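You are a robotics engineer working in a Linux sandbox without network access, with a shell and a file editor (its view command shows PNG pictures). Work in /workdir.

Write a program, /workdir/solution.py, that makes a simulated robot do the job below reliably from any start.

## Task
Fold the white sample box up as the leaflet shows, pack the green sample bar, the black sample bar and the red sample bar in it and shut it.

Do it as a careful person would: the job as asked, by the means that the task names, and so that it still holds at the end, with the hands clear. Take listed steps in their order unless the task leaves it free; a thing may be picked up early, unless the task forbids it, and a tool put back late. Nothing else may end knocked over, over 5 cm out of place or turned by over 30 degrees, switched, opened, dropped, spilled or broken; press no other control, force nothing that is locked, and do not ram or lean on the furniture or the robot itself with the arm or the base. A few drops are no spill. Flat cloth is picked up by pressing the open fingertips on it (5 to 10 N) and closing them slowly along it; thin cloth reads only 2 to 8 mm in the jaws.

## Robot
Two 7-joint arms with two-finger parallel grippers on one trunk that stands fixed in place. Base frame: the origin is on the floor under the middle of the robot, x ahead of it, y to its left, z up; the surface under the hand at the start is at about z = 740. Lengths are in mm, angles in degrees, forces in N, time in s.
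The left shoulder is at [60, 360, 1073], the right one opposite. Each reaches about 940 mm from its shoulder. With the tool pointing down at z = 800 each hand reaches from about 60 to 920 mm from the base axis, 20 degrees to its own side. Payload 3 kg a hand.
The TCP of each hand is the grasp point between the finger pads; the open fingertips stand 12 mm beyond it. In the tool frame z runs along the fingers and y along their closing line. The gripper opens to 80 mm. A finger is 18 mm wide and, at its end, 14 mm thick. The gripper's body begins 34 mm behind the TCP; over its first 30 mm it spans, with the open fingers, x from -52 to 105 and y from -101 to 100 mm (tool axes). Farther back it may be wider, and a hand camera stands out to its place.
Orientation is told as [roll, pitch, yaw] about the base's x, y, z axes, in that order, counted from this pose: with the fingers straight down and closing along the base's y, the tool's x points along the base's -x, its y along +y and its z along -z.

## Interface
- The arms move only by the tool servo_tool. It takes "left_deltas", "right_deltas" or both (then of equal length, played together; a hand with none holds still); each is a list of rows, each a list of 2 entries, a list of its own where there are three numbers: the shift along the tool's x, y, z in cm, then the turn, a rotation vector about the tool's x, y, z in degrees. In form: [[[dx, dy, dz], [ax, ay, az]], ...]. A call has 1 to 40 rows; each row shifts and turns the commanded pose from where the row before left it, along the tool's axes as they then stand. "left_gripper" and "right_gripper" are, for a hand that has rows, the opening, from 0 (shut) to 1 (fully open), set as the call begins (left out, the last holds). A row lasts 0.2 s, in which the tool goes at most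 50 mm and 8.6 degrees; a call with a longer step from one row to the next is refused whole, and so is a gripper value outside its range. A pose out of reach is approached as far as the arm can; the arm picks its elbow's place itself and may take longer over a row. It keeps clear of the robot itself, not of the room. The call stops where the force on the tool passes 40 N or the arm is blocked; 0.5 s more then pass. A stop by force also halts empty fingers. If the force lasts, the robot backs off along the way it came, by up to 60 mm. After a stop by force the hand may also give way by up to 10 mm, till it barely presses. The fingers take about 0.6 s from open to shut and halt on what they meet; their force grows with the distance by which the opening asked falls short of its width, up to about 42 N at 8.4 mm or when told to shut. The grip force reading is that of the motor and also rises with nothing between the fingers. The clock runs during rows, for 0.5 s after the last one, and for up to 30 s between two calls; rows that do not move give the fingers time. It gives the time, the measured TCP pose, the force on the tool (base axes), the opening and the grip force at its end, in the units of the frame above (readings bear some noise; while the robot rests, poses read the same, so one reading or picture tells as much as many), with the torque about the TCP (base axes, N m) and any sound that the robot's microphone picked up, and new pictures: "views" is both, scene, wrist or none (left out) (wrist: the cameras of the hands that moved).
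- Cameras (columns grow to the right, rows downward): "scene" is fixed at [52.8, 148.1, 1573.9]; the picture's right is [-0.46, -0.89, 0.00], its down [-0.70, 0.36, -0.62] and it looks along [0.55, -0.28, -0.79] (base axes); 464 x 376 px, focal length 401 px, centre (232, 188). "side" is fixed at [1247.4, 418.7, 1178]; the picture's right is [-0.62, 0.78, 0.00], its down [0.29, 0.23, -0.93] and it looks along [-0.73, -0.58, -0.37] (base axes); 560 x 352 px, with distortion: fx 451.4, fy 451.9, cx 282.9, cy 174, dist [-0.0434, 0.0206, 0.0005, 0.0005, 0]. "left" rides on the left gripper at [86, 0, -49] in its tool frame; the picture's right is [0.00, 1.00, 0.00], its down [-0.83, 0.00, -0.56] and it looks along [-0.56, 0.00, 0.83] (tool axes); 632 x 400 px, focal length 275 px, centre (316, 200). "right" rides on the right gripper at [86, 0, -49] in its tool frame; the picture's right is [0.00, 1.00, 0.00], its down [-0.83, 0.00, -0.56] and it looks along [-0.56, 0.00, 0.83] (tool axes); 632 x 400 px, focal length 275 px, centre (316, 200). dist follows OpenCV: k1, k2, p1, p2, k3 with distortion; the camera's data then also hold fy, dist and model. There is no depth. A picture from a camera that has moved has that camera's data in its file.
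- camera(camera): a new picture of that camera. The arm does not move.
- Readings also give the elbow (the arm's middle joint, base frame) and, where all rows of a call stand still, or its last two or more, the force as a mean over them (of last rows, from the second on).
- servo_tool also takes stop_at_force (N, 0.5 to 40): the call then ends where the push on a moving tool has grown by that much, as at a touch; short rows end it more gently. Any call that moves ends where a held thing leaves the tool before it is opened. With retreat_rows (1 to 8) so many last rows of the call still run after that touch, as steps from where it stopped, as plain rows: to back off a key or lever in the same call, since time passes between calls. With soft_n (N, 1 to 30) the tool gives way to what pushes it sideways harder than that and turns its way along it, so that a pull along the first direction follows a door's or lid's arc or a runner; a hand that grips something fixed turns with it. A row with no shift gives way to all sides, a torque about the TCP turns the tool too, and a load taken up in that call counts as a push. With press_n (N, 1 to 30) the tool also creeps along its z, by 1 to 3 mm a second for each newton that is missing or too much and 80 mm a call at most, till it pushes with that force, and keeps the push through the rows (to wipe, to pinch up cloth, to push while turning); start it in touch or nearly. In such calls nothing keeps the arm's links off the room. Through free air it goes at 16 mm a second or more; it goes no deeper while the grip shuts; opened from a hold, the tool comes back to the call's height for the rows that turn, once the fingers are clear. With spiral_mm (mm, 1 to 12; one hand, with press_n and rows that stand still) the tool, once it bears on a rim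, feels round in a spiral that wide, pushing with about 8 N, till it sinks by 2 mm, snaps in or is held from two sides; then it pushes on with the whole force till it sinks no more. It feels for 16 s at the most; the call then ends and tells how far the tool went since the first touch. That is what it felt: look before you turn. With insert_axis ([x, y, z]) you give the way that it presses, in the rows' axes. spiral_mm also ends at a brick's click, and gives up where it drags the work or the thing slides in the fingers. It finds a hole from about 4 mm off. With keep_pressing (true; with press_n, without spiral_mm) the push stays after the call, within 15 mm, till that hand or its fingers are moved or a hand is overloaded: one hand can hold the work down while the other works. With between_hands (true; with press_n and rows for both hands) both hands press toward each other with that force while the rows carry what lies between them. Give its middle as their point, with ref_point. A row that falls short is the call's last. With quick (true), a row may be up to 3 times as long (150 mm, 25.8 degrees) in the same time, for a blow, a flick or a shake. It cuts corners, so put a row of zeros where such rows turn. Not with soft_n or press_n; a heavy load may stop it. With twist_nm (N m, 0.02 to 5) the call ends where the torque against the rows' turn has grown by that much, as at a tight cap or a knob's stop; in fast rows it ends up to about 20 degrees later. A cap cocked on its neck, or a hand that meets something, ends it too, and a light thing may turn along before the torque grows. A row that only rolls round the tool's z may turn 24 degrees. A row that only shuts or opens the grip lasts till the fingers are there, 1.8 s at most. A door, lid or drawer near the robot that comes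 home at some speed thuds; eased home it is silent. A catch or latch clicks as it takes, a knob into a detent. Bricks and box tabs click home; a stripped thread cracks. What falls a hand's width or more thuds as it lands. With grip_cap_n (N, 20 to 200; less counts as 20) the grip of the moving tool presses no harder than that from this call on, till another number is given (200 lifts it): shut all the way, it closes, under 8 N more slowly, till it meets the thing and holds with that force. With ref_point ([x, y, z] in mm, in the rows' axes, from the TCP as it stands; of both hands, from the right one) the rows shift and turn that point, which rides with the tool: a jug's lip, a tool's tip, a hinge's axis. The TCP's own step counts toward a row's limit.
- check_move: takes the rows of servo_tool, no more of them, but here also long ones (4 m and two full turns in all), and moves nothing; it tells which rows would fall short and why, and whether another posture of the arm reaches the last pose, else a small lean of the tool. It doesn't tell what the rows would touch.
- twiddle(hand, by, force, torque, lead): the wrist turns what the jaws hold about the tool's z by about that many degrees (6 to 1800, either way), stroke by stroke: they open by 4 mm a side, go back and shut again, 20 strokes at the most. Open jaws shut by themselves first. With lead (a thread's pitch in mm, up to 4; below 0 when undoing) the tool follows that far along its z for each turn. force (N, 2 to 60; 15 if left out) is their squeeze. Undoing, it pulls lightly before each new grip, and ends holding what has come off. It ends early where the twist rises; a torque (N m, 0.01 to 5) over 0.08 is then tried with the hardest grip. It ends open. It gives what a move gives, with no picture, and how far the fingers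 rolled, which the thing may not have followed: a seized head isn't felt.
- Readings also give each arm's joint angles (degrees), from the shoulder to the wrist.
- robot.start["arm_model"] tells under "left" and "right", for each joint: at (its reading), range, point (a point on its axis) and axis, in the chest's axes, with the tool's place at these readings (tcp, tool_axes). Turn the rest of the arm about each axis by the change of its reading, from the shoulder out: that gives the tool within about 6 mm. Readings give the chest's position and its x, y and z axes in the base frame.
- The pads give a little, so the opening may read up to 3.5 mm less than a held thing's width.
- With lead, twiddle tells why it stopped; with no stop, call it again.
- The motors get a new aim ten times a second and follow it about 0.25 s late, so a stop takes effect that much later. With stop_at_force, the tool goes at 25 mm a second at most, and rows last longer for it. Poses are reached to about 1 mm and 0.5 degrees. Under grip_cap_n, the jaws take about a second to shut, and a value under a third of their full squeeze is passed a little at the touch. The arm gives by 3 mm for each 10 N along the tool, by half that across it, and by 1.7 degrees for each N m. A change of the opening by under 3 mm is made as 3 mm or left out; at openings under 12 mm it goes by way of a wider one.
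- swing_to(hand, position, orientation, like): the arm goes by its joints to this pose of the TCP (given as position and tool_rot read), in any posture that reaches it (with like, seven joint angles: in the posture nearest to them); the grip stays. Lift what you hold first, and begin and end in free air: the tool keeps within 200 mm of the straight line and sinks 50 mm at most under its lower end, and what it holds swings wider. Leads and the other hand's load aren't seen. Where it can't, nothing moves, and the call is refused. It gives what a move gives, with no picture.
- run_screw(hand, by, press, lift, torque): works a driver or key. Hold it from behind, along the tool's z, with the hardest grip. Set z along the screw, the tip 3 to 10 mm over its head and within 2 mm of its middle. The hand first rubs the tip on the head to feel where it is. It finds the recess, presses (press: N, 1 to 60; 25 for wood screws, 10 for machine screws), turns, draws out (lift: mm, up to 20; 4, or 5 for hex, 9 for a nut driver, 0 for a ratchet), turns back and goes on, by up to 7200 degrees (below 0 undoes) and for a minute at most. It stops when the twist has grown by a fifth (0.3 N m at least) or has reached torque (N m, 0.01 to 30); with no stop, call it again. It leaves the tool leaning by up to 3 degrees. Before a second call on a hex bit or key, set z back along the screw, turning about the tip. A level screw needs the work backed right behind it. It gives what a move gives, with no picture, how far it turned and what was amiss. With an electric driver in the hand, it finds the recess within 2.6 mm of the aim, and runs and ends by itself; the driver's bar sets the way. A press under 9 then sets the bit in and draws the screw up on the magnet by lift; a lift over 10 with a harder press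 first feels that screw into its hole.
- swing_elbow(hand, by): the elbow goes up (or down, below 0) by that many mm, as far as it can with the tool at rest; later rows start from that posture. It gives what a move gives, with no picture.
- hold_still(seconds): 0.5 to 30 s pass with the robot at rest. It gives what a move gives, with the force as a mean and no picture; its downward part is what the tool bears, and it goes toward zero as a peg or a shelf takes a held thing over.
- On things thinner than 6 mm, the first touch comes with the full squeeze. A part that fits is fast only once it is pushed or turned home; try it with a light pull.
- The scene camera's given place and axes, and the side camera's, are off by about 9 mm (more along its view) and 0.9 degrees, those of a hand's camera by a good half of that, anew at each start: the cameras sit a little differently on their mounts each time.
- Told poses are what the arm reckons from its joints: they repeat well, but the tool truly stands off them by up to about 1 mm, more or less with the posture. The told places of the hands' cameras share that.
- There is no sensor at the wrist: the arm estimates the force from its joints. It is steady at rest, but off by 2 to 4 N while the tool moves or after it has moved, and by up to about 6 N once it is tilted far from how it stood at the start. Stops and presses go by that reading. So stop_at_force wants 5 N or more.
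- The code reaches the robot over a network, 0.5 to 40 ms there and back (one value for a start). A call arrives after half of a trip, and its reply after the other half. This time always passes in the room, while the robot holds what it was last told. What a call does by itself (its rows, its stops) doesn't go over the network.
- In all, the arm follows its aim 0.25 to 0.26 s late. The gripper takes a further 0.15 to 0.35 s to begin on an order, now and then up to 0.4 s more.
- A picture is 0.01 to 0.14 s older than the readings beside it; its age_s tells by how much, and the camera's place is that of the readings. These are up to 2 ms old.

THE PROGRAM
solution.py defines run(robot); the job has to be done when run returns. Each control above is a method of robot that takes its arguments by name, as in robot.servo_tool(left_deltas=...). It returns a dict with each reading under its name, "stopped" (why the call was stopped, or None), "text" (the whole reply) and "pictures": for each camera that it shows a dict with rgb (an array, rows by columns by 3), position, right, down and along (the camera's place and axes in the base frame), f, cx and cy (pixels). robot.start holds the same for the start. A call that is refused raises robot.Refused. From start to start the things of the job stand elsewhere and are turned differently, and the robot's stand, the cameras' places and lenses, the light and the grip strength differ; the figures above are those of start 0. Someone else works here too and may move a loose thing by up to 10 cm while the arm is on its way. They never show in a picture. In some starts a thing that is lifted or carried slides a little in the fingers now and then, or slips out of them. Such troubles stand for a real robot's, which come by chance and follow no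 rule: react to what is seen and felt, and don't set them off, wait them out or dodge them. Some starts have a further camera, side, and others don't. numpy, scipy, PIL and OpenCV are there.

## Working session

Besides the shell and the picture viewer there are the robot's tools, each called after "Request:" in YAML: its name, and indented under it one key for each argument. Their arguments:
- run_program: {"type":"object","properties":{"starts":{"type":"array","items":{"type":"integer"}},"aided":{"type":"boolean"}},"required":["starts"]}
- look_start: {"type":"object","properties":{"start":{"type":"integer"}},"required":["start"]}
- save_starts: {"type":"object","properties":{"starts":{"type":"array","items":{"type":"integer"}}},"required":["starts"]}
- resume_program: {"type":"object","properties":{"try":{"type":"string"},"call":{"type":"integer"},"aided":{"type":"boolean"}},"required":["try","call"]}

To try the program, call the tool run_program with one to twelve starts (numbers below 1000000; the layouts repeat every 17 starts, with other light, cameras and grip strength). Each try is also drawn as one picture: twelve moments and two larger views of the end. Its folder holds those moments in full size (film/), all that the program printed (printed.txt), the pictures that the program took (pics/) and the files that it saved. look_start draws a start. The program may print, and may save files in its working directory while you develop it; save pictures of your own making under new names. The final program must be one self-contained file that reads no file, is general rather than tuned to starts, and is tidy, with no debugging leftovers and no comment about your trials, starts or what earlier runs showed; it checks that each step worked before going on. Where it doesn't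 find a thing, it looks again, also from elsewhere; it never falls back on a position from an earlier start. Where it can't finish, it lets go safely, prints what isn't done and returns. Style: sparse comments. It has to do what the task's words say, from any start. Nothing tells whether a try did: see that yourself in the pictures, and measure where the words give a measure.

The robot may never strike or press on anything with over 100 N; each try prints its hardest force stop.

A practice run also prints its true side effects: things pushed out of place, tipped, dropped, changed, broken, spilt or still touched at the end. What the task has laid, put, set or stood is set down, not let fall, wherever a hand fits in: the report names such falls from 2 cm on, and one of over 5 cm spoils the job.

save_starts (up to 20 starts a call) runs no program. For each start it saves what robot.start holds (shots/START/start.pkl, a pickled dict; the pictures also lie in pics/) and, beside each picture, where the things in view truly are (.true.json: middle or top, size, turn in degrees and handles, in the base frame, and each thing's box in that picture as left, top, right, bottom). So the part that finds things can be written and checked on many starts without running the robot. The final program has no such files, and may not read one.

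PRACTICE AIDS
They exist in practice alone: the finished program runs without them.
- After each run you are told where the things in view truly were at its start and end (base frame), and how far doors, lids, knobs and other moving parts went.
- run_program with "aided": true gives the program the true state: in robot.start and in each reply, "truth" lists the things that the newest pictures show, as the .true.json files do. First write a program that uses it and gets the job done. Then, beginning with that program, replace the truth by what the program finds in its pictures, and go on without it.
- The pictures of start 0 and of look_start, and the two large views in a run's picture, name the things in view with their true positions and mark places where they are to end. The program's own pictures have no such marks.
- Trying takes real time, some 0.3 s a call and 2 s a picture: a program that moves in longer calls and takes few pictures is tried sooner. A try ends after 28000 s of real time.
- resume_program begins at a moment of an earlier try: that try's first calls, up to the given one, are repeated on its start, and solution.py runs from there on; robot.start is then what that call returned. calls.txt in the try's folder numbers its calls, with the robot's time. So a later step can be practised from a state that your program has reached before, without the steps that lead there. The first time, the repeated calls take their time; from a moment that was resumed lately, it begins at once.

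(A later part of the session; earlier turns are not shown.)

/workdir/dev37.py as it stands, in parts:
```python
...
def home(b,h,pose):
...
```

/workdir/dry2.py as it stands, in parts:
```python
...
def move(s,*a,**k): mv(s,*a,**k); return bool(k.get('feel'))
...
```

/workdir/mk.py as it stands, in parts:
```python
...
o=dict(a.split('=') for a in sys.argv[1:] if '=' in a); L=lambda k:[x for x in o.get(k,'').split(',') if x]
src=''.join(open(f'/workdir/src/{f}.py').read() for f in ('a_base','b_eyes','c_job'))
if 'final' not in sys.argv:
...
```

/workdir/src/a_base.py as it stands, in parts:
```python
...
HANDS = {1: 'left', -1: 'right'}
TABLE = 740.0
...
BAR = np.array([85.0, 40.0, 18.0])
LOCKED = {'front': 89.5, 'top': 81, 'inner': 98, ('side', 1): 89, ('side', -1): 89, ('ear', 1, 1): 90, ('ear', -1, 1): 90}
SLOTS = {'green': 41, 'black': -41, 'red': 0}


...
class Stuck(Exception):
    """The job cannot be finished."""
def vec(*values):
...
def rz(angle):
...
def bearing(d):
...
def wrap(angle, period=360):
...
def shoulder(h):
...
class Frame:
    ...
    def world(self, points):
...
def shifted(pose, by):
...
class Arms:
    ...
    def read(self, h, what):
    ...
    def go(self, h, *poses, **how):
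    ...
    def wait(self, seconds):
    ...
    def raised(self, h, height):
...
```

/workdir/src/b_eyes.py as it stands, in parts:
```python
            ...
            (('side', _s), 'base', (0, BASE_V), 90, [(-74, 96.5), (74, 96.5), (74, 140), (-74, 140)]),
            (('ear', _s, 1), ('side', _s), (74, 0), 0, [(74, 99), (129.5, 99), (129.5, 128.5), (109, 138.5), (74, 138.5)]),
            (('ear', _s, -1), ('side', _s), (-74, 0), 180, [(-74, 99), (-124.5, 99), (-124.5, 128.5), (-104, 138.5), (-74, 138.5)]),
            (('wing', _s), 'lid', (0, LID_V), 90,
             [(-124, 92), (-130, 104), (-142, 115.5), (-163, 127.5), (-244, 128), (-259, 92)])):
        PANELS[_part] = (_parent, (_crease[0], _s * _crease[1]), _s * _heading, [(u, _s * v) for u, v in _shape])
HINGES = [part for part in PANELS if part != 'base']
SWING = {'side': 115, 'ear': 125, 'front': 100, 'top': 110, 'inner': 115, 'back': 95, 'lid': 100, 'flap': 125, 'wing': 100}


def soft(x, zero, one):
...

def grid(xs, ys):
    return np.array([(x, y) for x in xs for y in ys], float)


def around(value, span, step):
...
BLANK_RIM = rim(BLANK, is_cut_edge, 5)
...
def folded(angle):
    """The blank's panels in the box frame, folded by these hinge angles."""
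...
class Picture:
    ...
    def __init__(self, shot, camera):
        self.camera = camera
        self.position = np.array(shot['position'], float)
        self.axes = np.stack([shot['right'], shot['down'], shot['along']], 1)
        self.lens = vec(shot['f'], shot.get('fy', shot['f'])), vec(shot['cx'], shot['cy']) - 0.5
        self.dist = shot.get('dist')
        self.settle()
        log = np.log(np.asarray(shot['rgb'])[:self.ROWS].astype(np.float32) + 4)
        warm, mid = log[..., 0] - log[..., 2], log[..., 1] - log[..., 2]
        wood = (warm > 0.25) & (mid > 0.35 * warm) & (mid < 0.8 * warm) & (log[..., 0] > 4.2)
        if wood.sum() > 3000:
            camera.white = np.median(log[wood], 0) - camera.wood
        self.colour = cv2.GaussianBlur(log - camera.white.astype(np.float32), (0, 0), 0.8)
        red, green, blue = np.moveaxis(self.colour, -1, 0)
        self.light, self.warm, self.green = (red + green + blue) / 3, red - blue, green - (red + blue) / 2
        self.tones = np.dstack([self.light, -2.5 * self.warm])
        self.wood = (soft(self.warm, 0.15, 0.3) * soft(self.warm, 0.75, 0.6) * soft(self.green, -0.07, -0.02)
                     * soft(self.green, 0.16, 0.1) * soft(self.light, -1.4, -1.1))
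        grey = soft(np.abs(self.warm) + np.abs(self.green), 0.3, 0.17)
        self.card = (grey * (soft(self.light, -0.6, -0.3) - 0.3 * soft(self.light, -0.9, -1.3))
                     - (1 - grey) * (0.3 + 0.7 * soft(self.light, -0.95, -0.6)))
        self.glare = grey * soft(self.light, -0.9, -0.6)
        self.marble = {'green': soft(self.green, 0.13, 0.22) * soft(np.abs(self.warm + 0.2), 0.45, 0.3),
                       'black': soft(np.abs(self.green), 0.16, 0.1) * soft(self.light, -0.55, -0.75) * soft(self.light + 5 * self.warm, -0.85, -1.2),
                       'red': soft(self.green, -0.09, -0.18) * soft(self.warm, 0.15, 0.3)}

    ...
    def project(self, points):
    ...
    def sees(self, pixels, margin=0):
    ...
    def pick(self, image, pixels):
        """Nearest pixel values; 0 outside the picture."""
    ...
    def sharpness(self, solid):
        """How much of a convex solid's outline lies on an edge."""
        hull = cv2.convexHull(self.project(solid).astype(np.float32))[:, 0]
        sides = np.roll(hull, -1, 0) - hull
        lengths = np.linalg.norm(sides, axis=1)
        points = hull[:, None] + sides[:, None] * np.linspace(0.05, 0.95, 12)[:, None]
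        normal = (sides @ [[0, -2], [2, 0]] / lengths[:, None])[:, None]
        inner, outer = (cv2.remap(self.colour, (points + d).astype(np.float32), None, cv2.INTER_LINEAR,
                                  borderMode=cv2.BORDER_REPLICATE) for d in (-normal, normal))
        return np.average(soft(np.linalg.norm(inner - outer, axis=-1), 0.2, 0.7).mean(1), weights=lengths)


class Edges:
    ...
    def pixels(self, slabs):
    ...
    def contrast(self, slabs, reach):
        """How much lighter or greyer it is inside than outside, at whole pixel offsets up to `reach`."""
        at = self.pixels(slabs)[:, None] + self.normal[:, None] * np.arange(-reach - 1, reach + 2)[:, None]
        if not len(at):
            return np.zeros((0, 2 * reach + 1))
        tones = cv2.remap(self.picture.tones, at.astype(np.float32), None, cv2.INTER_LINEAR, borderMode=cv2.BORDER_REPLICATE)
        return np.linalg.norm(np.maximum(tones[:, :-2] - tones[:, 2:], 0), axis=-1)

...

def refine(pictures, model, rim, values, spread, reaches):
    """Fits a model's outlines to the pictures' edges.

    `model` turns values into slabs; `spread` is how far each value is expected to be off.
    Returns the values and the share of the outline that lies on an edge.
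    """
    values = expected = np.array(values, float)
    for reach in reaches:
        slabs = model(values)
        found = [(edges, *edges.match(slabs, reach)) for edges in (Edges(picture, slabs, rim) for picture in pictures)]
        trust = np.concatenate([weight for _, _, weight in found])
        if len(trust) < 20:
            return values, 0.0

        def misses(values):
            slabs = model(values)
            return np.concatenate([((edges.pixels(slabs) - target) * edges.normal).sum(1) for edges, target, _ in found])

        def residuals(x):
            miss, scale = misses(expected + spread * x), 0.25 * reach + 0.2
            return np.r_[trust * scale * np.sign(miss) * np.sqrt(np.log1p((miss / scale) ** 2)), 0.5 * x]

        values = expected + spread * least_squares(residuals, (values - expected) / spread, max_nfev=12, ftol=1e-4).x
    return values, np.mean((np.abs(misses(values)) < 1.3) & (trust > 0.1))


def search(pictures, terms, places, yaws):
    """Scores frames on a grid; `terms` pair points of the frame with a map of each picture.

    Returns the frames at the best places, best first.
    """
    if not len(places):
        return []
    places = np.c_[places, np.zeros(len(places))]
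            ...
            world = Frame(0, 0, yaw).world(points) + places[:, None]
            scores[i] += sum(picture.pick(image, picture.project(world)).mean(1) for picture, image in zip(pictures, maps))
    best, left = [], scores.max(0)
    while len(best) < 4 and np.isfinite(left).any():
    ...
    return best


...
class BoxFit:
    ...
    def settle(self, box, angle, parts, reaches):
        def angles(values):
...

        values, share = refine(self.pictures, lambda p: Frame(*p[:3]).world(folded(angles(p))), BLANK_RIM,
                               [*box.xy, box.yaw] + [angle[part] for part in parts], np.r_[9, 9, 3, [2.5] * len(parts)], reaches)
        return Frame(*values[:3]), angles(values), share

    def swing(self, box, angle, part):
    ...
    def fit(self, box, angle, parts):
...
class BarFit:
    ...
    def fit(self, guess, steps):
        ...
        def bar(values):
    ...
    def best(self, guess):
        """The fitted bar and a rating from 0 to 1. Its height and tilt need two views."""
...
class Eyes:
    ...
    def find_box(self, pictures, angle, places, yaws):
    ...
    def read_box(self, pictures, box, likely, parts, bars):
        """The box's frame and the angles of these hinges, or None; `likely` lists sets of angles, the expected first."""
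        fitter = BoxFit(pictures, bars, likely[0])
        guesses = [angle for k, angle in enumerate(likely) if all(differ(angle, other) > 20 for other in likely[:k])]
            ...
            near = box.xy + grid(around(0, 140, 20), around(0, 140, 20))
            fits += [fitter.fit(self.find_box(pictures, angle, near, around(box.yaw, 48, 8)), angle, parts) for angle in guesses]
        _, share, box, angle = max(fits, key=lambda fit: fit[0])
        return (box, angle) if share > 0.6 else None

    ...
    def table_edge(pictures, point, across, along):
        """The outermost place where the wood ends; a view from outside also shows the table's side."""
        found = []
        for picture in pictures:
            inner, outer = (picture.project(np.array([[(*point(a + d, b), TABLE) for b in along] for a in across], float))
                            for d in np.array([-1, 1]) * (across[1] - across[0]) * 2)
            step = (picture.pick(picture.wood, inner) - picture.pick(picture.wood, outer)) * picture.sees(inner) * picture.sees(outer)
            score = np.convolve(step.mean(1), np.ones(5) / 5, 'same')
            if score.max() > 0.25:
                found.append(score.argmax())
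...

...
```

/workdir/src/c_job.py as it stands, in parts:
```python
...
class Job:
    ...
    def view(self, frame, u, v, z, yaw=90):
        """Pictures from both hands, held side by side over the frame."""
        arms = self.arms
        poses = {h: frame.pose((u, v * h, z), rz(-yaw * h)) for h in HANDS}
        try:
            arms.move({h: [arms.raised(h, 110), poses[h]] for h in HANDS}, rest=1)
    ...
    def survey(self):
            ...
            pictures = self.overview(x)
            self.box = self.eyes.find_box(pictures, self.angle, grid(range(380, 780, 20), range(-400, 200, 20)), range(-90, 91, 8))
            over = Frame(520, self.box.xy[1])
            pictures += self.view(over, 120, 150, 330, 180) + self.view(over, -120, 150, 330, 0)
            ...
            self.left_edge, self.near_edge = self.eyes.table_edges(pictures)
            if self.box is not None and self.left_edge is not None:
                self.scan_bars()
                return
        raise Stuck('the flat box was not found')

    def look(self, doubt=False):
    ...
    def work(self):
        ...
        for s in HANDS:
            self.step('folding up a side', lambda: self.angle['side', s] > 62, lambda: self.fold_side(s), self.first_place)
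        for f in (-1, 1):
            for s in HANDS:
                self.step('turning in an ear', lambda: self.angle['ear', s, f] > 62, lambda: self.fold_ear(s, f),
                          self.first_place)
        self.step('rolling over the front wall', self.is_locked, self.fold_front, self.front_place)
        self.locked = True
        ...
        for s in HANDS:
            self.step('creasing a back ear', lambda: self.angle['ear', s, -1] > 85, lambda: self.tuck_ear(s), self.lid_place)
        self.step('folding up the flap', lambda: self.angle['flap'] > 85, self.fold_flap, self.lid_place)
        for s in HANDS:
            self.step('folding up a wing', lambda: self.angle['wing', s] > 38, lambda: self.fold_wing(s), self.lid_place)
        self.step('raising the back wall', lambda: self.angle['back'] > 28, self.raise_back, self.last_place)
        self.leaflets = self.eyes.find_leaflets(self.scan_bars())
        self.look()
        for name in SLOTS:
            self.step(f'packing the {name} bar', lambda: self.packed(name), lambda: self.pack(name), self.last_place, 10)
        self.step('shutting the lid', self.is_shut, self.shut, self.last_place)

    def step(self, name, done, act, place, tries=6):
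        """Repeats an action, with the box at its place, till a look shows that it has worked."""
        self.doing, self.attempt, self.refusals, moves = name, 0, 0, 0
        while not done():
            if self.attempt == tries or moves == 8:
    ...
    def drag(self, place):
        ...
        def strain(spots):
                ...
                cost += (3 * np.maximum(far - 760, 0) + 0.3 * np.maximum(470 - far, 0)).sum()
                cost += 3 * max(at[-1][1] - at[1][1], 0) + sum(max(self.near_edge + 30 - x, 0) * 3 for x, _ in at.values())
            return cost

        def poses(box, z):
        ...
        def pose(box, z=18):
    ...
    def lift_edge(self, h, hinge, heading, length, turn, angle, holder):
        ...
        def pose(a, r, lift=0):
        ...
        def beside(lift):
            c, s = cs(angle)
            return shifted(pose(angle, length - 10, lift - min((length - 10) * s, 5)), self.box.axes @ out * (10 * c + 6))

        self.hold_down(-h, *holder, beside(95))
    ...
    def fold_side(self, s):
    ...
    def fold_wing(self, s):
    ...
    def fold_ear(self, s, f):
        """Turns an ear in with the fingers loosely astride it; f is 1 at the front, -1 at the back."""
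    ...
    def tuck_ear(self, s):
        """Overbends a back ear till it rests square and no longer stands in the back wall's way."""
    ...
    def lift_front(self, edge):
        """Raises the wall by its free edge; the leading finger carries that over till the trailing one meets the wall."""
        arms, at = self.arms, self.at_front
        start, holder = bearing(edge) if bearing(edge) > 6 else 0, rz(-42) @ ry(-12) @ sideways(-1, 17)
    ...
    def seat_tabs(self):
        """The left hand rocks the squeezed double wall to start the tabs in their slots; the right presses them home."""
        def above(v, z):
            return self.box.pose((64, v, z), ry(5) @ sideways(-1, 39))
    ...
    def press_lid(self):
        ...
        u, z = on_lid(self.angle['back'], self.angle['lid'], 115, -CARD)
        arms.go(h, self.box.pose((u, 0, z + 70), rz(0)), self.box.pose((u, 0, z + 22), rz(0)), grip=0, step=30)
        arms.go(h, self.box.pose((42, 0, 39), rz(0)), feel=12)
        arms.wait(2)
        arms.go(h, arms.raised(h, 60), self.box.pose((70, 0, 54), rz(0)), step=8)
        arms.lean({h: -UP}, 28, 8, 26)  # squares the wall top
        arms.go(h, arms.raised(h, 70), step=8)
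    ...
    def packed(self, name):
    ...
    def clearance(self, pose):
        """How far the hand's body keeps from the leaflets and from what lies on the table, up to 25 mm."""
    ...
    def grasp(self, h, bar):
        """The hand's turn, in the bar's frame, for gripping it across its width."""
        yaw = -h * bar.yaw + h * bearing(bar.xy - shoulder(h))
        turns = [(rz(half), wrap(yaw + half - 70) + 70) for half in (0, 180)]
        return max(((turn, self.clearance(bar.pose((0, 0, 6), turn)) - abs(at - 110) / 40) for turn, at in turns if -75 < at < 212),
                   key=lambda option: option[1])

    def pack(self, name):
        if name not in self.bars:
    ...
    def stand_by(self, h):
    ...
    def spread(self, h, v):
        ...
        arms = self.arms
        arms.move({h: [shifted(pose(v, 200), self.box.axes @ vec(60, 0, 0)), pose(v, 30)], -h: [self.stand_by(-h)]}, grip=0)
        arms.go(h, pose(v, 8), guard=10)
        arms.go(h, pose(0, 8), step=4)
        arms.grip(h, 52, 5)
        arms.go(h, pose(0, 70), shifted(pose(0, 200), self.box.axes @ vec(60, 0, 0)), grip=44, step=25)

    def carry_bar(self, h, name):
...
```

```bash
cd /workdir && cat > tidy1.py <<'E'
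def sub(f, pairs):
    p=f'/workdir/src/{f}.py'; s=open(p).read()
    for a,b in pairs:
        assert s.count(a)==1,(f,a,s.count(a))
        s=s.replace(a,b)
    open(p,'w').write(s)
sub('a_base',[
("""LOCKED = {'front': 89.5, 'top': 81, 'inner': 98, ('side', 1): 89, ('side', -1): 89, ('ear', 1, 1): 90, ('ear', -1, 1): 90}
""","""LOCKED = {'front': 89.5, 'top': 81, 'inner': 98, ('side', 1): 89, ('side', -1): 89,
          ('ear', 1, 1): 90, ('ear', -1, 1): 90}
"""),
])
sub('b_eyes',[
("""            (('ear', _s, 1), ('side', _s), (74, 0), 0, [(74, 99), (129.5, 99), (129.5, 128.5), (109, 138.5), (74, 138.5)]),
            (('ear', _s, -1), ('side', _s), (-74, 0), 180, [(-74, 99), (-124.5, 99), (-124.5, 128.5), (-104, 138.5), (-74, 138.5)]),
""","""            (('ear', _s, 1), ('side', _s), (74, 0), 0,
             [(74, 99), (129.5, 99), (129.5, 128.5), (109, 138.5), (74, 138.5)]),
            (('ear', _s, -1), ('side', _s), (-74, 0), 180,
             [(-74, 99), (-124.5, 99), (-124.5, 128.5), (-104, 138.5), (-74, 138.5)]),
"""),
("""SWING = {'side': 115, 'ear': 125, 'front': 100, 'top': 110, 'inner': 115, 'back': 95, 'lid': 100, 'flap': 125, 'wing': 100}
""","""SWING = {'side': 115, 'ear': 125, 'front': 100, 'top': 110, 'inner': 115,
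         'back': 95, 'lid': 100, 'flap': 125, 'wing': 100}
"""),
("""                       'black': soft(np.abs(self.green), 0.16, 0.1) * soft(self.light, -0.55, -0.75) * soft(self.light + 5 * self.warm, -0.85, -1.2),
""","""                       'black': (soft(np.abs(self.green), 0.16, 0.1) * soft(self.light, -0.55, -0.75)
                                 * soft(self.light + 5 * self.warm, -0.85, -1.2)),
"""),
("""        tones = cv2.remap(self.picture.tones, at.astype(np.float32), None, cv2.INTER_LINEAR, borderMode=cv2.BORDER_REPLICATE)
""","""        tones = sample(self.picture.tones, at)
"""),
("""        inner, outer = (cv2.remap(self.colour, (points + d).astype(np.float32), None, cv2.INTER_LINEAR,
                                  borderMode=cv2.BORDER_REPLICATE) for d in (-normal, normal))
""","""        inner, outer = (sample(self.colour, points + d) for d in (-normal, normal))
"""),
("""def grid(xs, ys):
""","""def sample(image, pixels):
    return cv2.remap(image, pixels.astype(np.float32), None, cv2.INTER_LINEAR, borderMode=cv2.BORDER_REPLICATE)


def grid(xs, ys):
"""),
("""        values = expected + spread * least_squares(residuals, (values - expected) / spread, max_nfev=12, ftol=1e-4).x
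""","""        best = least_squares(residuals, (values - expected) / spread, max_nfev=12, ftol=1e-4)
        values = expected + spread * best.x
""") if 0 else ("def refine(","def refine("),
("""            return np.concatenate([((edges.pixels(slabs) - target) * edges.normal).sum(1) for edges, target, _ in found])
""","""            return np.concatenate([((edges.pixels(slabs) - target) * edges.normal).sum(1)
                                   for edges, target, _ in found])
"""),
("""            scores[i] += sum(picture.pick(image, picture.project(world)).mean(1) for picture, image in zip(pictures, maps))
""","""            for picture, image in zip(pictures, maps):
                scores[i] += picture.pick(image, picture.project(world)).mean(1)
"""),
("""        values, share = refine(self.pictures, lambda p: Frame(*p[:3]).world(folded(angles(p))), BLANK_RIM,
                               [*box.xy, box.yaw] + [angle[part] for part in parts], np.r_[9, 9, 3, [2.5] * len(parts)], reaches)
""","""        values, share = refine(self.pictures, lambda p: Frame(*p[:3]).world(folded(angles(p))), BLANK_RIM,
                               [*box.xy, box.yaw] + [angle[part] for part in parts],
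                               np.r_[9, 9, 3, [2.5] * len(parts)], reaches)
"""),
('''        """The box's frame and the angles of these hinges, or None; `likely` lists sets of angles, the expected first."""
''','''        """The box's frame and these hinges' angles, or None; `likely` lists sets of angles, the expected first."""
'''),
("""            fits += [fitter.fit(self.find_box(pictures, angle, near, around(box.yaw, 48, 8)), angle, parts) for angle in guesses]
""","""            fits += [fitter.fit(self.find_box(pictures, angle, near, around(box.yaw, 48, 8)), angle, parts)
                     for angle in guesses]
"""),
("""        found = []
        for picture in pictures:
            inner, outer = (picture.project(np.array([[(*point(a + d, b), TABLE) for b in along] for a in across], float))
                            for d in np.array([-1, 1]) * (across[1] - across[0]) * 2)
            step = (picture.pick(picture.wood, inner) - picture.pick(picture.wood, outer)) * picture.sees(inner) * picture.sees(outer)
            score = np.convolve(step.mean(1), np.ones(5) / 5, 'same')
""","""        found = []
        lines = [np.array([[(*point(a + d * across.step, b), TABLE) for b in along] for a in across]) for d in (-2, 2)]
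        for picture in pictures:
            inner, outer = map(picture.project, lines)
            step = picture.pick(picture.wood, inner) - picture.pick(picture.wood, outer)
            score = np.convolve((step * picture.sees(inner) * picture.sees(outer)).mean(1), np.ones(5) / 5, 'same')
"""),
])
sub('c_job',[
("""            self.box = self.eyes.find_box(pictures, self.angle, grid(range(380, 780, 20), range(-400, 200, 20)), range(-90, 91, 8))
""","""            places = grid(range(380, 780, 20), range(-400, 200, 20))
            self.box = self.eyes.find_box(pictures, self.angle, places, range(-90, 91, 8))
"""),
("""            if self.box is not None and self.left_edge is not None:
""","""            if None not in (self.box, self.left_edge, self.near_edge):
"""),
("""        raise Stuck('the flat box was not found')
""","""        raise Stuck('the flat box and the edges of the table were not found')
"""),
("""            self.step('folding up a side', lambda: self.angle['side', s] > 62, lambda: self.fold_side(s), self.first_place)
        for f in (-1, 1):
            for s in HANDS:
                self.step('turning in an ear', lambda: self.angle['ear', s, f] > 62, lambda: self.fold_ear(s, f),
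                          self.first_place)
""","""            self.step('folding up a side', self.past(('side', s), 62), lambda: self.fold_side(s), self.first_place)
        for f in (-1, 1):
            for s in HANDS:
                self.step('turning in an ear', self.past(('ear', s, f), 62), lambda: self.fold_ear(s, f),
                          self.first_place)
"""),
("""            self.step('creasing a back ear', lambda: self.angle['ear', s, -1] > 85, lambda: self.tuck_ear(s), self.lid_place)
        self.step('folding up the flap', lambda: self.angle['flap'] > 85, self.fold_flap, self.lid_place)
        for s in HANDS:
            self.step('folding up a wing', lambda: self.angle['wing', s] > 38, lambda: self.fold_wing(s), self.lid_place)
        self.step('raising the back wall', lambda: self.angle['back'] > 28, self.raise_back, self.last_place)
""","""            self.step('creasing a back ear', self.past(('ear', s, -1), 85), lambda: self.tuck_ear(s), self.lid_place)
        self.step('folding up the flap', self.past('flap', 85), self.fold_flap, self.lid_place)
        for s in HANDS:
            self.step('folding up a wing', self.past(('wing', s), 38), lambda: self.fold_wing(s), self.lid_place)
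        self.step('raising the back wall', self.past('back', 28), self.raise_back, self.last_place)
"""),
("""            self.step(f'packing the {name} bar', lambda: self.packed(name), lambda: self.pack(name), self.last_place, 10)
        self.step('shutting the lid', self.is_shut, self.shut, self.last_place)
""","""            self.step(f'packing the {name} bar', lambda: self.packed(name), lambda: self.pack(name),
                      self.last_place, tries=10)
        self.step('shutting the lid', self.is_shut, self.shut, self.last_place)

    def past(self, part, angle):
        return lambda: self.angle[part] > angle
"""),
("""                cost += 3 * max(at[-1][1] - at[1][1], 0) + sum(max(self.near_edge + 30 - x, 0) * 3 for x, _ in at.values())
""","""                cost += 3 * max(at[-1][1] - at[1][1], 0)
                cost += 3 * sum(max(self.near_edge + 30 - x, 0) for x, _ in at.values())
"""),
("""            return shifted(pose(angle, length - 10, lift - min((length - 10) * s, 5)), self.box.axes @ out * (10 * c + 6))
""","""            at_edge = pose(angle, length - 10, lift - min((length - 10) * s, 5))
            return shifted(at_edge, self.box.axes @ out * (10 * c + 6))
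"""),
('''        """Raises the wall by its free edge; the leading finger carries that over till the trailing one meets the wall."""
''','''        """Raises the wall by its free edge; the leading finger carries that over till the other meets the wall."""
'''),
('''        """The left hand rocks the squeezed double wall to start the tabs in their slots; the right presses them home."""
''','''        """The left hand rocks the squeezed wall to start the tabs in their slots; the right presses them home."""
'''),
("""        yaw = -h * bar.yaw + h * bearing(bar.xy - shoulder(h))
        turns = [(rz(half), wrap(yaw + half - 70) + 70) for half in (0, 180)]
        return max(((turn, self.clearance(bar.pose((0, 0, 6), turn)) - abs(at - 110) / 40) for turn, at in turns if -75 < at < 212),
                   key=lambda option: option[1])
""","""        yaw = -h * bar.yaw + h * bearing(bar.xy - shoulder(h))
        turns = [(rz(half), wrap(yaw + half - 70) + 70) for half in (0, 180)]
        options = [(turn, self.clearance(bar.pose((0, 0, 6), turn)) - abs(wrist - 110) / 40)
                   for turn, wrist in turns if -75 < wrist < 212]
        return max(options, key=lambda option: option[1])
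"""),
('''        """The hand's turn, in the bar's frame, for gripping it across its width."""
''','''        """The hand's turn, in the bar's frame, for gripping it across its width, and how good that grip is."""
'''),
("""        arms.move({h: [shifted(pose(v, 200), self.box.axes @ vec(60, 0, 0)), pose(v, 30)], -h: [self.stand_by(-h)]}, grip=0)
""","""        ahead = self.box.axes @ vec(60, 0, 0)
        arms.move({h: [shifted(pose(v, 200), ahead), pose(v, 30)], -h: [self.stand_by(-h)]}, grip=0)
"""),
("""        arms.go(h, pose(0, 70), shifted(pose(0, 200), self.box.axes @ vec(60, 0, 0)), grip=44, step=25)
""","""        arms.go(h, pose(0, 70), shifted(pose(0, 200), ahead), grip=44, step=25)
"""),
("""        arms = self.arms
        ahead = self.box.axes @ vec(60, 0, 0)
""","""        arms, ahead = self.arms, self.box.axes @ vec(60, 0, 0)
"""),
("""        arms.go(h, self.box.pose((u, 0, z + 70), rz(0)), self.box.pose((u, 0, z + 22), rz(0)), grip=0, step=30)
        arms.go(h, self.box.pose((42, 0, 39), rz(0)), feel=12)
        arms.wait(2)
        arms.go(h, arms.raised(h, 60), self.box.pose((70, 0, 54), rz(0)), step=8)
""","""        arms.go(h, self.box.pose((u, 0, z + 70)), self.box.pose((u, 0, z + 22)), grip=0, step=30)
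        arms.go(h, self.box.pose((42, 0, 39)), feel=12)
        arms.wait(2)
        arms.go(h, arms.raised(h, 60), self.box.pose((70, 0, 54)), step=8)
"""),
])
E
python tidy1.py && for f in a_base b_eyes c_job; do awk -v f=$f 'length>120{print f":"NR": "length}' src/$f.py; done; python mk.py && python -c "import solution" && time python dry2.py 7,4 8 2>&1 | tail -20
```

```text
  slide green [857.  57.] [767.  77.]
  slide black [883. -52.] [773. -92.]
  slide red [ 895. -209.] [ 775. -129.]
start 7 time 691 calls 263
   ('ng up a side', 'hh') (7, ('l7-body', 'fold_over', 311))
   ('e front wall', 'card') (1, ('body-wt', 'seat_tabs', 463))
   (' up the flap', 'arm') (117, (('fore', 'l7'), 'fold_flap', 343))
   ('he black bar', 'j4') (50, (-1, 'slide_bar', 646))
   (' the red bar', 'leaf') (10, ('block', 'slide_bar', 651))
  slide green [834. -71.] [ 774. -101.]
  slide black [ 893. -207.] [ 813. -247.]
  slide red [ 830. -381.] [ 820. -351.]
start 4 time 697 calls 270
   ('ng up a side', 'hh') (7, ('l7-body', 'fold_over', 311))
   ('e front wall', 'j6') (-16, (-1, 'lift_front', 427))
   ('e front wall', 'card') (1, ('body-wt', 'seat_tabs', 463))
   (' up the flap', 'arm') (117, (('l7', 'fore'), 'fold_flap', 343))
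real	1m12.270s
user	1m11.589s
sys	0m0.077s
```

```bash
cd /workdir && python mk.py && tail -3 solution.py
```

```text
TRUTH=[]; RESUME=None; STOP=[]; VERBOSE={}
WATCH=[p for p in HINGES if SHORT[p] in []]
```

Request:
run_program:
  starts: [28,31,32,50,41,54,55,56,61,51]
  aided: true

```text
start 28: the program ran to its end; ended at 812 s after 366 calls; force stops 1, the hardest at 40 N; side effects: none; picture: runs/071_start28/film.png
truly, at the start (base frame, mm): white sample box middle [624.0, -11.0, 741.0], turned 80.0 degrees; green sample bar middle [858.0, 65.0, 749.0], turned 93.0 degrees; white sample box inside top [622.0, -11.0, 743.0], turned 80.0 degrees; black sample bar middle [825.0, -67.0, 749.0], turned -180.0 degrees; red sample bar middle [863.0, -209.0, 749.0], turned -128.0 degrees; sample box leaflet middle [573.0, -371.0, 873.0], turned -170.0 degrees; white sample box right back ear middle [548.0, 122.0, 741.0], turned to 0.0 degrees (shut 90.0, open 0.0); white sample box right lid wing middle [452.0, 129.0, 741.0], turned to 0.0 degrees (shut 90.0, open 0.0); white sample box right side middle [645.0, 105.0, 741.0], turned to 0.0 degrees (shut 90.0, open 0.0); white sample box left front ear middle [702.0, -145.0, 741.0], turned to -0.0 degrees (shut 90.0, open 0.0); white sample box left side middle [603.0, -127.0, 741.0], turned to 0.0 degrees (shut 90.0, open 0.0); white sample box back wall middle [527.0, 6.0, 741.0], turned to -0.0 degrees (shut 90.0, open 0.0); white sample box lid middle [436.0, 22.0, 741.0], turned to 0.0 degrees (shut 90.0, open 0.0); white sample box left back ear middle [507.0, -110.0, 741.0], turned to 0.0 degrees (shut 90.0, open 0.0); white sample box right front ear middle [743.0, 88.0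, 741.0], turned to -0.0 degrees (shut 90.0, open 0.0); white sample box lid flap middle [348.0, 38.0, 741.0], turned to 0.0 degrees (shut 90.0, open 0.0)
truly, at the end (base frame, mm): white sample box middle [544.0, 56.0, 741.0], turned 91.0 degrees; green sample bar middle [858.0, 65.0, 749.0], turned 93.0 degrees; white sample box inside top [543.0, 56.0, 743.0], turned 91.0 degrees; black sample bar middle [825.0, -67.0, 749.0], turned -180.0 degrees; red sample bar middle [863.0, -209.0, 749.0], turned -128.0 degrees; white sample box wall top middle [618.0, 57.0, 785.0], turned to 81.0 degrees (shut 90.0, open 0.0); white sample box left side middle [545.0, -41.0, 763.0], turned to 88.7 degrees (shut 90.0, open 0.0); white sample box left front ear middle [618.0, -13.0, 764.0], turned to 89.5 degrees (shut 90.0, open 0.0); white sample box right side middle [543.0, 153.0, 763.0], turned to 88.7 degrees (shut 90.0, open 0.0); white sample box inner wall middle [614.0, 57.0, 764.0], turned to 98.0 degrees (shut 90.0, open 0.0); white sample box left back ear middle [472.0, -17.0, 763.0], turned to 90.8 degrees (shut 90.0, open 0.0); white sample box front wall middle [621.0, 57.0, 763.0], turned to 89.4 degrees (shut 90.0, open 0.0); white sample box right back ear middle [471.0, 128.0, 763.0], turned to 92.4 degrees (shut 90.0, open 0.0); sample box leaflet middle [573.0, -371.0, 873.0], turned -170.0 degrees; white sample box left lid wing middle [357.0, -49.0, 781.0], turned to 46.8 degrees (shut 90.0, open 0.0); white sample box right lid wing middle [355.0, 157.0, 781.0], turned to 49.6 degrees (shut 90.0, open 0.0)
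truly, parts that move: white sample box right back ear turns from 90 (shut) to 0 (open) degrees: 0 at the start, 0 to 157.2 on the way, 92.4 at the end; white sample box right lid wing turns from 90 (shut) to 0 (open) degrees: 0 at the start, -0.2 to 98 on the way, 49.6 at the end; white sample box right side turns from 90 (shut) to 0 (open) degrees: 0 at the start, 0 to 133.3 on the way, 88.7 at the end; white sample box left front ear turns from 90 (shut) to 0 (open) degrees: -0 at the start, -0 to 142.7 on the way, 89.5 at the end; white sample box left side turns from 90 (shut) to 0 (open) degrees: 0 at the start, 0 to 132.4 on the way, 88.7 at the end; white sample box back wall turns from 90 (shut) to 0 (open) degrees: -0 at the start, -1.1 to 15.2 on the way, 15.2 at the end; white sample box lid turns from 90 (shut) to 0 (open) degrees: 0 at the start, -2.4 to 1 on the way, -2.4 at the end; white sample box left back ear turns from 90 (shut) to 0 (open) degrees: 0 at the start, 0 to 155.4 on the way, 90.8 at the end
NOT DONE raising the back wall it did not work after several tries

start 31: the program ran to its end; ended at 922 s after 407 calls; force stops 0; side effects: none; picture: runs/071_start31/film.png
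truly, at the start (base frame, mm): white sample box middle [582.0, -88.0, 741.0], turned 105.0 degrees; green sample bar middle [807.0, -18.0, 749.0], turned -31.0 degrees; white sample box inside top [581.0, -88.0, 743.0], turned 105.0 degrees; black sample bar middle [840.0, -198.0, 749.0], turned 17.0 degrees; red sample bar middle [763.0, -323.0, 749.0], turned 41.0 degrees; white sample box left back ear middle [519.0, -227.0, 741.0], turned to 0.0 degrees (shut 90.0, open 0.0); sample box leaflet middle [618.0, -511.0, 873.0], turned -177.0 degrees; white sample box left side middle [613.0, -202.0, 741.0], turned to 0.0 degrees (shut 90.0, open 0.0); white sample box left lid wing middle [424.0, -243.0, 741.0], turned to 0.0 degrees (shut 90.0, open 0.0); white sample box right front ear middle [648.0, 53.0, 741.0], turned to -0.0 degrees (shut 90.0, open 0.0); white sample box back wall middle [488.0, -113.0, 741.0], turned to -0.0 degrees (shut 90.0, open 0.0); white sample box lid middle [398.0, -138.0, 741.0], turned to 0.0 degrees (shut 90.0, open 0.0); white sample box left front ear middle [710.0, -175.0, 741.0], turned to -0.0 degrees (shut 90.0, open 0.0); white sample box right side middle [552.0, 27.0, 741.0], turned to 0.0 degrees (shut 90.0, open 0.0); white sample box lid flap middle [312.0, -161.0, 741.0], turned to 0.0 degrees (shut 90.0, open 0.0); white sample box front wall middle [677.0, -62.0, 741.0], turned to -0.0 degrees (shut 90.0, open 0.0)
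truly, at the end (base frame, mm): white sample box middle [548.0, -41.0, 741.0], turned 89.0 degrees; green sample bar middle [543.0, 20.0, 752.0], turned 89.0 degrees; white sample box inside top [547.0, -41.0, 743.0], turned 89.0 degrees; black sample bar middle [544.0, -101.0, 752.0], turned 89.0 degrees; red sample bar middle [538.0, -39.0, 752.0], turned -91.0 degrees; white sample box wall top middle [622.0, -42.0, 785.0], turned to 88.7 degrees (shut 90.0, open 0.0); white sample box right lid wing middle [547.0, 52.0, 765.0], turned to 87.4 degrees (shut 90.0, open 0.0); white sample box left lid wing middle [544.0, -134.0, 765.0], turned to 87.4 degrees (shut 90.0, open 0.0); white sample box right side middle [550.0, 56.0, 763.0], turned to 89.5 degrees (shut 90.0, open 0.0); white sample box left side middle [547.0, -138.0, 763.0], turned to 89.5 degrees (shut 90.0, open 0.0); white sample box left front ear middle [621.0, -112.0, 763.0], turned to 89.5 degrees (shut 90.0, open 0.0); white sample box right front ear middle [623.0, 27.0, 763.0], turned to 89.5 degrees (shut 90.0, open 0.0); white sample box lid middle [544.0, -41.0, 781.0], turned to 92.2 degrees (shut 90.0, open 0.0); white sample box inner wall middle [618.0, -42.0, 764.0], turned to 90.3 degrees (shut 90.0, open 0.0); white sample box right back ear middle [478.0, 32.0, 763.0], turned to 92.4 degrees (shut 90.0, open 0.0); white sample box front wall middle [625.0, -42.0, 763.0], turned to 89.3 degrees (shut 90.0, open 0.0)
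truly, parts that move: white sample box left back ear turns from 90 (shut) to 0 (open) degrees: 0 at the start, -0.8 to 159.3 on the way, 93 at the end; white sample box left side turns from 90 (shut) to 0 (open) degrees: 0 at the start, 0 to 134.6 on the way, 89.5 at the end; white sample box left lid wing turns from 90 (shut) to 0 (open) degrees: 0 at the start, 0 to 95.5 on the way, 87.4 at the end; white sample box right front ear turns from 90 (shut) to 0 (open) degrees: -0 at the start, -0 to 139.9 on the way, 89.5 at the end; white sample box back wall turns from 90 (shut) to 0 (open) degrees: -0 at the start, -0.4 to 90.7 on the way, 90.5 at the end; white sample box lid turns from 90 (shut) to 0 (open) degrees: 0 at the start, 0 to 92.2 on the way, 92.2 at the end; white sample box left front ear turns from 90 (shut) to 0 (open) degrees: -0 at the start, -0.8 to 142 on the way, 89.5 at the end; white sample box right side turns from 90 (shut) to 0 (open) degrees: 0 at the start, -1.3 to 133.4 on the way, 89.5 at the end
DONE 922

start 32: the program ran to its end; ended at 1026 s after 446 calls; force stops 0; side effects: none; picture: runs/071_start32/film.png
truly, at the start (base frame, mm): white sample box middle [530.0, -104.0, 741.0], turned 55.0 degrees; green sample bar middle [810.0, 40.0, 749.0], turned 118.0 degrees; white sample box inside top [529.0, -103.0, 743.0], turned 55.0 degrees; black sample bar middle [827.0, -74.0, 749.0], turned 168.0 degrees; red sample bar middle [797.0, -228.0, 749.0], turned -15.0 degrees; sample box leaflet middle [639.0, -397.0, 873.0], turned 180.0 degrees; white sample box left front ear middle [544.0, -258.0, 741.0], turned to -0.0 degrees (shut 90.0, open 0.0); white sample box left side middle [462.0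, -201.0, 741.0], turned to 0.0 degrees (shut 90.0, open 0.0); white sample box wall top middle [631.0, -175.0, 741.0], turned to -0.0 degrees (shut 90.0, open 0.0); white sample box inner wall middle [651.0, -189.0, 741.0], turned to 0.0 degrees (shut 90.0, open 0.0); white sample box front wall middle [611.0, -161.0, 741.0], turned to -0.0 degrees (shut 90.0, open 0.0); white sample box left back ear middle [383.0, -144.0, 741.0], turned to 0.0 degrees (shut 90.0, open 0.0); white sample box right back ear middle [519.0, 49.0, 741.0], turned to 0.0 degrees (shut 90.0, open 0.0); white sample box right lid wing middle [434.0, 96.0, 741.0], turned to 0.0 degrees (shut 90.0, open 0.0); white sample box back wall middle [450.0, -47.0, 741.0], turned to -0.0 degrees (shut 90.0, open 0.0); white sample box right front ear middle [680.0, -65.0, 741.0], turned to -0.0 degrees (shut 90.0, open 0.0)
truly, at the end (base frame, mm): white sample box middle [553.0, 5.0, 741.0], turned 90.0 degrees; green sample bar middle [551.0, 66.0, 752.0], turned 89.0 degrees; white sample box inside top [551.0, 5.0, 743.0], turned 90.0 degrees; black sample bar middle [550.0, -56.0, 752.0], turned -90.0 degrees; red sample bar middle [546.0, 5.0, 752.0], turned 90.0 degrees; white sample box left lid wing middle [550.0, -88.0, 765.0], turned to 87.4 degrees (shut 90.0, open 0.0); white sample box wall top middle [626.0, 4.0, 785.0], turned to 88.8 degrees (shut 90.0, open 0.0); white sample box right lid wing middle [550.0, 97.0, 765.0], turned to 87.4 degrees (shut 90.0, open 0.0); white sample box left side middle [552.0, -92.0, 763.0], turned to 89.4 degrees (shut 90.0, open 0.0); white sample box right side middle [553.0, 101.0, 763.0], turned to 89.5 degrees (shut 90.0, open 0.0); white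 sample box left front ear middle [626.0, -65.0, 763.0], turned to 89.5 degrees (shut 90.0, open 0.0); white sample box right front ear middle [626.0, 74.0, 763.0], turned to 89.5 degrees (shut 90.0, open 0.0); white sample box lid middle [548.0, 5.0, 781.0], turned to 92.2 degrees (shut 90.0, open 0.0); white sample box inner wall middle [622.0, 4.0, 764.0], turned to 90.2 degrees (shut 90.0, open 0.0); white sample box front wall middle [630.0, 4.0, 763.0], turned to 89.3 degrees (shut 90.0, open 0.0); white sample box left back ear middle [480.0, -68.0, 763.0], turned to 90.5 degrees (shut 90.0, open 0.0)
truly, parts that move: white sample box left front ear turns from 90 (shut) to 0 (open) degrees: -0 at the start, -0.1 to 138.8 on the way, 89.5 at the end; white sample box left side turns from 90 (shut) to 0 (open) degrees: 0 at the start, 0 to 134.1 on the way, 89.4 at the end; white sample box wall top turns from 90 (shut) to 0 (open) degrees: -0 at the start, -0.1 to 97.4 on the way, 88.8 at the end; white sample box inner wall turns from 90 (shut) to 0 (open) degrees: 0 at the start, 0 to 108.8 on the way, 90.2 at the end; white sample box front wall turns from 90 (shut) to 0 (open) degrees: -0 at the start, -1.4 to 91.2 on the way, 89.3 at the end; white sample box left back ear turns from 90 (shut) to 0 (open) degrees: 0 at the start, -0.1 to 153.4 on the way, 90.5 at the end; white sample box right back ear turns from 90 (shut) to 0 (open) degrees: 0 at the start, -0.3 to 157.3 on the way, 92.1 at the end; white sample box right lid wing turns from 90 (shut) to 0 (open) degrees: 0 at the start, -0.4 to 97.2 on the way, 87.4 at the end
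DONE 1026

start 50: the program ran to its end; ended at 957 s after 431 calls; force stops 1, the hardest at 40 N; side effects: none; picture: runs/071_start50/film.png
truly, at the start (base frame, mm): white sample box middle [564.0, -153.0, 741.0], turned 74.0 degrees; green sample bar middle [813.0, 100.0, 749.0], turned -174.0 degrees; white sample box inside top [562.0, -153.0, 743.0], turned 74.0 degrees; black sample bar middle [791.0, -93.0, 749.0], turned -171.0 degrees; red sample bar middle [770.0, -251.0, 749.0], turned -24.0 degrees; sample box leaflet middle [617.0, -417.0, 873.0], turned 179.0 degrees; white sample box right back ear middle [502.0, -13.0, 741.0], turned to 0.0 degrees (shut 90.0, open 0.0); white sample box right lid wing middle [406.0, 4.0, 741.0], turned to 0.0 degrees (shut 90.0, open 0.0); white sample box right side middle [596.0, -40.0, 741.0], turned to 0.0 degrees (shut 90.0, open 0.0); white sample box left side middle [532.0, -267.0, 741.0], turned to 0.0 degrees (shut 90.0, open 0.0); white sample box left back ear middle [438.0, -240.0, 741.0], turned to 0.0 degrees (shut 90.0, open 0.0); white sample box back wall middle [469.0, -127.0, 741.0], turned to -0.0 degrees (shut 90.0, open 0.0); white sample box lid middle [380.0, -101.0, 741.0], turned to 0.0 degrees (shut 90.0, open 0.0); white sample box left front ear middle [628.0, -294.0, 741.0], turned to -0.0 degrees (shut 90.0, open 0.0); white sample box left lid wing middle [348.0, -205.0, 741.0], turned to 0.0 degrees (shut 90.0, open 0.0); white sample box lid flap middle [294.0, -77.0, 741.0], turned to 0.0 degrees (shut 90.0, open 0.0)
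truly, at the end (base frame, mm): white sample box middle [550.0, 60.0, 741.0], turned 90.0 degrees; green sample bar middle [545.0, 121.0, 752.0], turned 90.0 degrees; white sample box inside top [548.0, 60.0, 743.0], turned 90.0 degrees; black sample bar middle [544.0, -3.0, 752.0], turned -91.0 degrees; red sample bar middle [548.0, 62.0, 752.0], turned 90.0 degrees; white sample box left lid wing middle [547.0, -32.0, 765.0], turned to 87.4 degrees (shut 90.0, open 0.0); white sample box wall top middle [623.0, 60.0, 785.0], turned to 87.6 degrees (shut 90.0, open 0.0); white sample box right lid wing middle [548.0, 153.0, 765.0], turned to 87.4 degrees (shut 90.0, open 0.0); white sample box left side middle [549.0, -36.0, 763.0], turned to 89.4 degrees (shut 90.0, open 0.0); white sample box right side middle [550.0, 157.0, 763.0], turned to 89.5 degrees (shut 90.0, open 0.0); white sample box left front ear middle [623.0, -9.0, 763.0], turned to 89.5 degrees (shut 90.0, open 0.0); white sample box right front ear middle [624.0, 130.0, 763.0], turned to 89.5 degrees (shut 90.0, open 0.0); white sample box lid middle [545.0, 60.0, 781.0], turned to 92.2 degrees (shut 90.0, open 0.0); white sample box inner wall middle [620.0, 60.0, 764.0], turned to 91.5 degrees (shut 90.0, open 0.0); white sample box front wall middle [627.0, 60.0, 763.0], turned to 89.3 degrees (shut 90.0, open 0.0); white sample box right back ear middle [478.0, 133.0, 763.0], turned to 92.8 degrees (shut 90.0, open 0.0)
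truly, parts that move: white sample box right back ear turns from 90 (shut) to 0 (open) degrees: 0 at the start, 0 to 159.7 on the way, 92.8 at the end; white sample box right lid wing turns from 90 (shut) to 0 (open) degrees: 0 at the start, -0.3 to 90.3 on the way, 87.4 at the end; white sample box right side turns from 90 (shut) to 0 (open) degrees: 0 at the start, -1.2 to 131.3 on the way, 89.5 at the end; white sample box left side turns from 90 (shut) to 0 (open) degrees: 0 at the start, 0 to 134.1 on the way, 89.4 at the end; white sample box left back ear turns from 90 (shut) to 0 (open) degrees: 0 at the start, 0 to 154 on the way, 91.1 at the end; white sample box back wall turns from 90 (shut) to 0 (open) degrees: -0 at the start, -1.7 to 90.6 on the way, 90.4 at the end; white sample box lid turns from 90 (shut) to 0 (open) degrees: 0 at the start, -0.4 to 92.2 on the way, 92.2 at the end; white sample box left front ear turns from 90 (shut) to 0 (open) degrees: -0 at the start, -0 to 138.5 on the way, 89.5 at the end
DONE 956

start 41: the program ran to its end; ended at 1009 s after 444 calls; force stops 0; side effects: none; picture: runs/071_start41/film.png
truly, at the start (base frame, mm): white sample box middle [616.0, -84.0, 742.0], turned 77.0 degrees; green sample bar middle [857.0, 57.0, 749.0], turned 177.0 degrees; white sample box inside top [615.0, -84.0, 743.0], turned 77.0 degrees; black sample bar middle [883.0, -52.0, 749.0], turned 169.0 degrees; red sample bar middle [895.0, -209.0, 749.0], turned -14.0 degrees; sample box leaflet middle [622.0, -346.0, 873.0], turned -173.0 degrees; white sample box left back ear middle [495.0, -178.0, 741.0], turned to 0.0 degrees (shut 90.0, open 0.0); white sample box left lid wing middle [403.0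, -147.0, 742.0], turned to 0.0 degrees (shut 90.0, open 0.0); white sample box right back ear middle [547.0, 52.0, 741.0], turned to 0.0 degrees (shut 90.0, open 0.0); white sample box left side middle [590.0, -200.0, 742.0], turned to 0.0 degrees (shut 90.0, open 0.0); white sample box right side middle [642.0, 31.0, 742.0], turned to 0.0 degrees (shut 90.0, open 0.0); white sample box right lid wing middle [451.0, 64.0, 742.0], turned to 0.0 degrees (shut 90.0, open 0.0); white sample box back wall middle [520.0, -63.0, 741.0], turned to 0.0 degrees (shut 90.0, open 0.0); white sample box lid middle [430.0, -42.0, 742.0], turned to 0.0 degrees (shut 90.0, open 0.0); white sample box left front ear middle [688.0, -221.0, 742.0], turned to -0.0 degrees (shut 90.0, open 0.0); white sample box right front ear middle [740.0, 9.0, 742.0], turned to -0.0 degrees (shut 90.0, open 0.0)
truly, at the end (base frame, mm): white sample box middle [551.0, 54.0, 741.0], turned 91.0 degrees; green sample bar middle [544.0, 114.0, 752.0], turned 92.0 degrees; white sample box inside top [549.0, 54.0, 743.0], turned 91.0 degrees; black sample bar middle [547.0, -7.0, 752.0], turned -88.0 degrees; red sample bar middle [547.0, 53.0, 752.0], turned 91.0 degrees; white sample box wall top middle [624.0, 55.0, 785.0], turned to 89.7 degrees (shut 90.0, open 0.0); white sample box left lid wing middle [550.0, -39.0, 765.0], turned to 87.4 degrees (shut 90.0, open 0.0); white sample box right lid wing middle [546.0, 146.0, 765.0], turned to 87.4 degrees (shut 90.0, open 0.0); white sample box left side middle [553.0, -43.0, 763.0], turned to 89.5 degrees (shut 90.0, open 0.0); white sample box right side middle [548.0, 150.0, 763.0], turned to 89.5 degrees (shut 90.0, open 0.0); white sample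 box right front ear middle [622.0, 125.0, 763.0], turned to 89.5 degrees (shut 90.0, open 0.0); white sample box left front ear middle [626.0, -14.0, 763.0], turned to 89.5 degrees (shut 90.0, open 0.0); white sample box lid middle [546.0, 54.0, 781.0], turned to 92.2 degrees (shut 90.0, open 0.0); white sample box inner wall middle [620.0, 55.0, 763.0], turned to 89.3 degrees (shut 90.0, open 0.0); white sample box front wall middle [627.0, 56.0, 763.0], turned to 89.3 degrees (shut 90.0, open 0.0); white sample box left back ear middle [480.0, -20.0, 763.0], turned to 91.7 degrees (shut 90.0, open 0.0)
truly, parts that move: white sample box left back ear turns from 90 (shut) to 0 (open) degrees: 0 at the start, -0.2 to 155.1 on the way, 91.7 at the end; white sample box left lid wing turns from 90 (shut) to 0 (open) degrees: 0 at the start, 0 to 87.5 on the way, 87.4 at the end; white sample box right back ear turns from 90 (shut) to 0 (open) degrees: 0 at the start, -0.4 to 159.1 on the way, 92.7 at the end; white sample box left side turns from 90 (shut) to 0 (open) degrees: 0 at the start, 0 to 134.2 on the way, 89.5 at the end; white sample box right side turns from 90 (shut) to 0 (open) degrees: 0 at the start, -0.1 to 134.4 on the way, 89.5 at the end; white sample box right lid wing turns from 90 (shut) to 0 (open) degrees: 0 at the start, -0.1 to 93 on the way, 87.4 at the end; white sample box back wall turns from 90 (shut) to 0 (open) degrees: 0 at the start, -0.3 to 90.7 on the way, 90.5 at the end; white sample box lid turns from 90 (shut) to 0 (open) degrees: 0 at the start, -0.1 to 92.2 on the way, 92.2 at the end
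DONE 1009

start 54: the program ran to its end; ended at 905 s after 403 calls; force stops 0; side effects: none; picture: runs/071_start54/film.png
truly, at the start (base frame, mm): white sample box middle [585.0, -228.0, 741.0], turned 55.0 degrees; green sample bar middle [790.0, -53.0, 749.0], turned -70.0 degrees; white sample box inside top [583.0, -227.0, 743.0], turned 55.0 degrees; black sample bar middle [812.0, -158.0, 749.0], turned 30.0 degrees; red sample bar middle [776.0, -380.0, 749.0], turned 96.0 degrees; sample box leaflet middle [499.0, -542.0, 873.0], turned 178.0 degrees; white sample box left side middle [517.0, -325.0, 741.0], turned to 0.0 degrees (shut 90.0, open 0.0); white sample box left back ear middle [437.0, -269.0, 741.0], turned to 0.0 degrees (shut 90.0, open 0.0); white sample box right lid wing middle [487.0, -28.0, 741.0], turned to 0.0 degrees (shut 90.0, open 0.0); white sample box left front ear middle [599.0, -382.0, 741.0], turned to -0.0 degrees (shut 90.0, open 0.0); white sample box lid flap middle [355.0, -68.0, 741.0], turned to 0.0 degrees (shut 90.0, open 0.0); white sample box lid middle [428.0, -119.0, 741.0], turned to 0.0 degrees (shut 90.0, open 0.0); white sample box left lid wing middle [364.0, -206.0, 741.0], turned to 0.0 degrees (shut 90.0, open 0.0); white sample box back wall middle [504.0, -172.0, 741.0], turned to -0.0 degrees (shut 90.0, open 0.0); white sample box right back ear middle [572.0, -76.0, 741.0], turned to 0.0 degrees (shut 90.0, open 0.0); white sample box front wall middle [665.0, -284.0, 741.0], turned to -0.0 degrees (shut 90.0, open 0.0)
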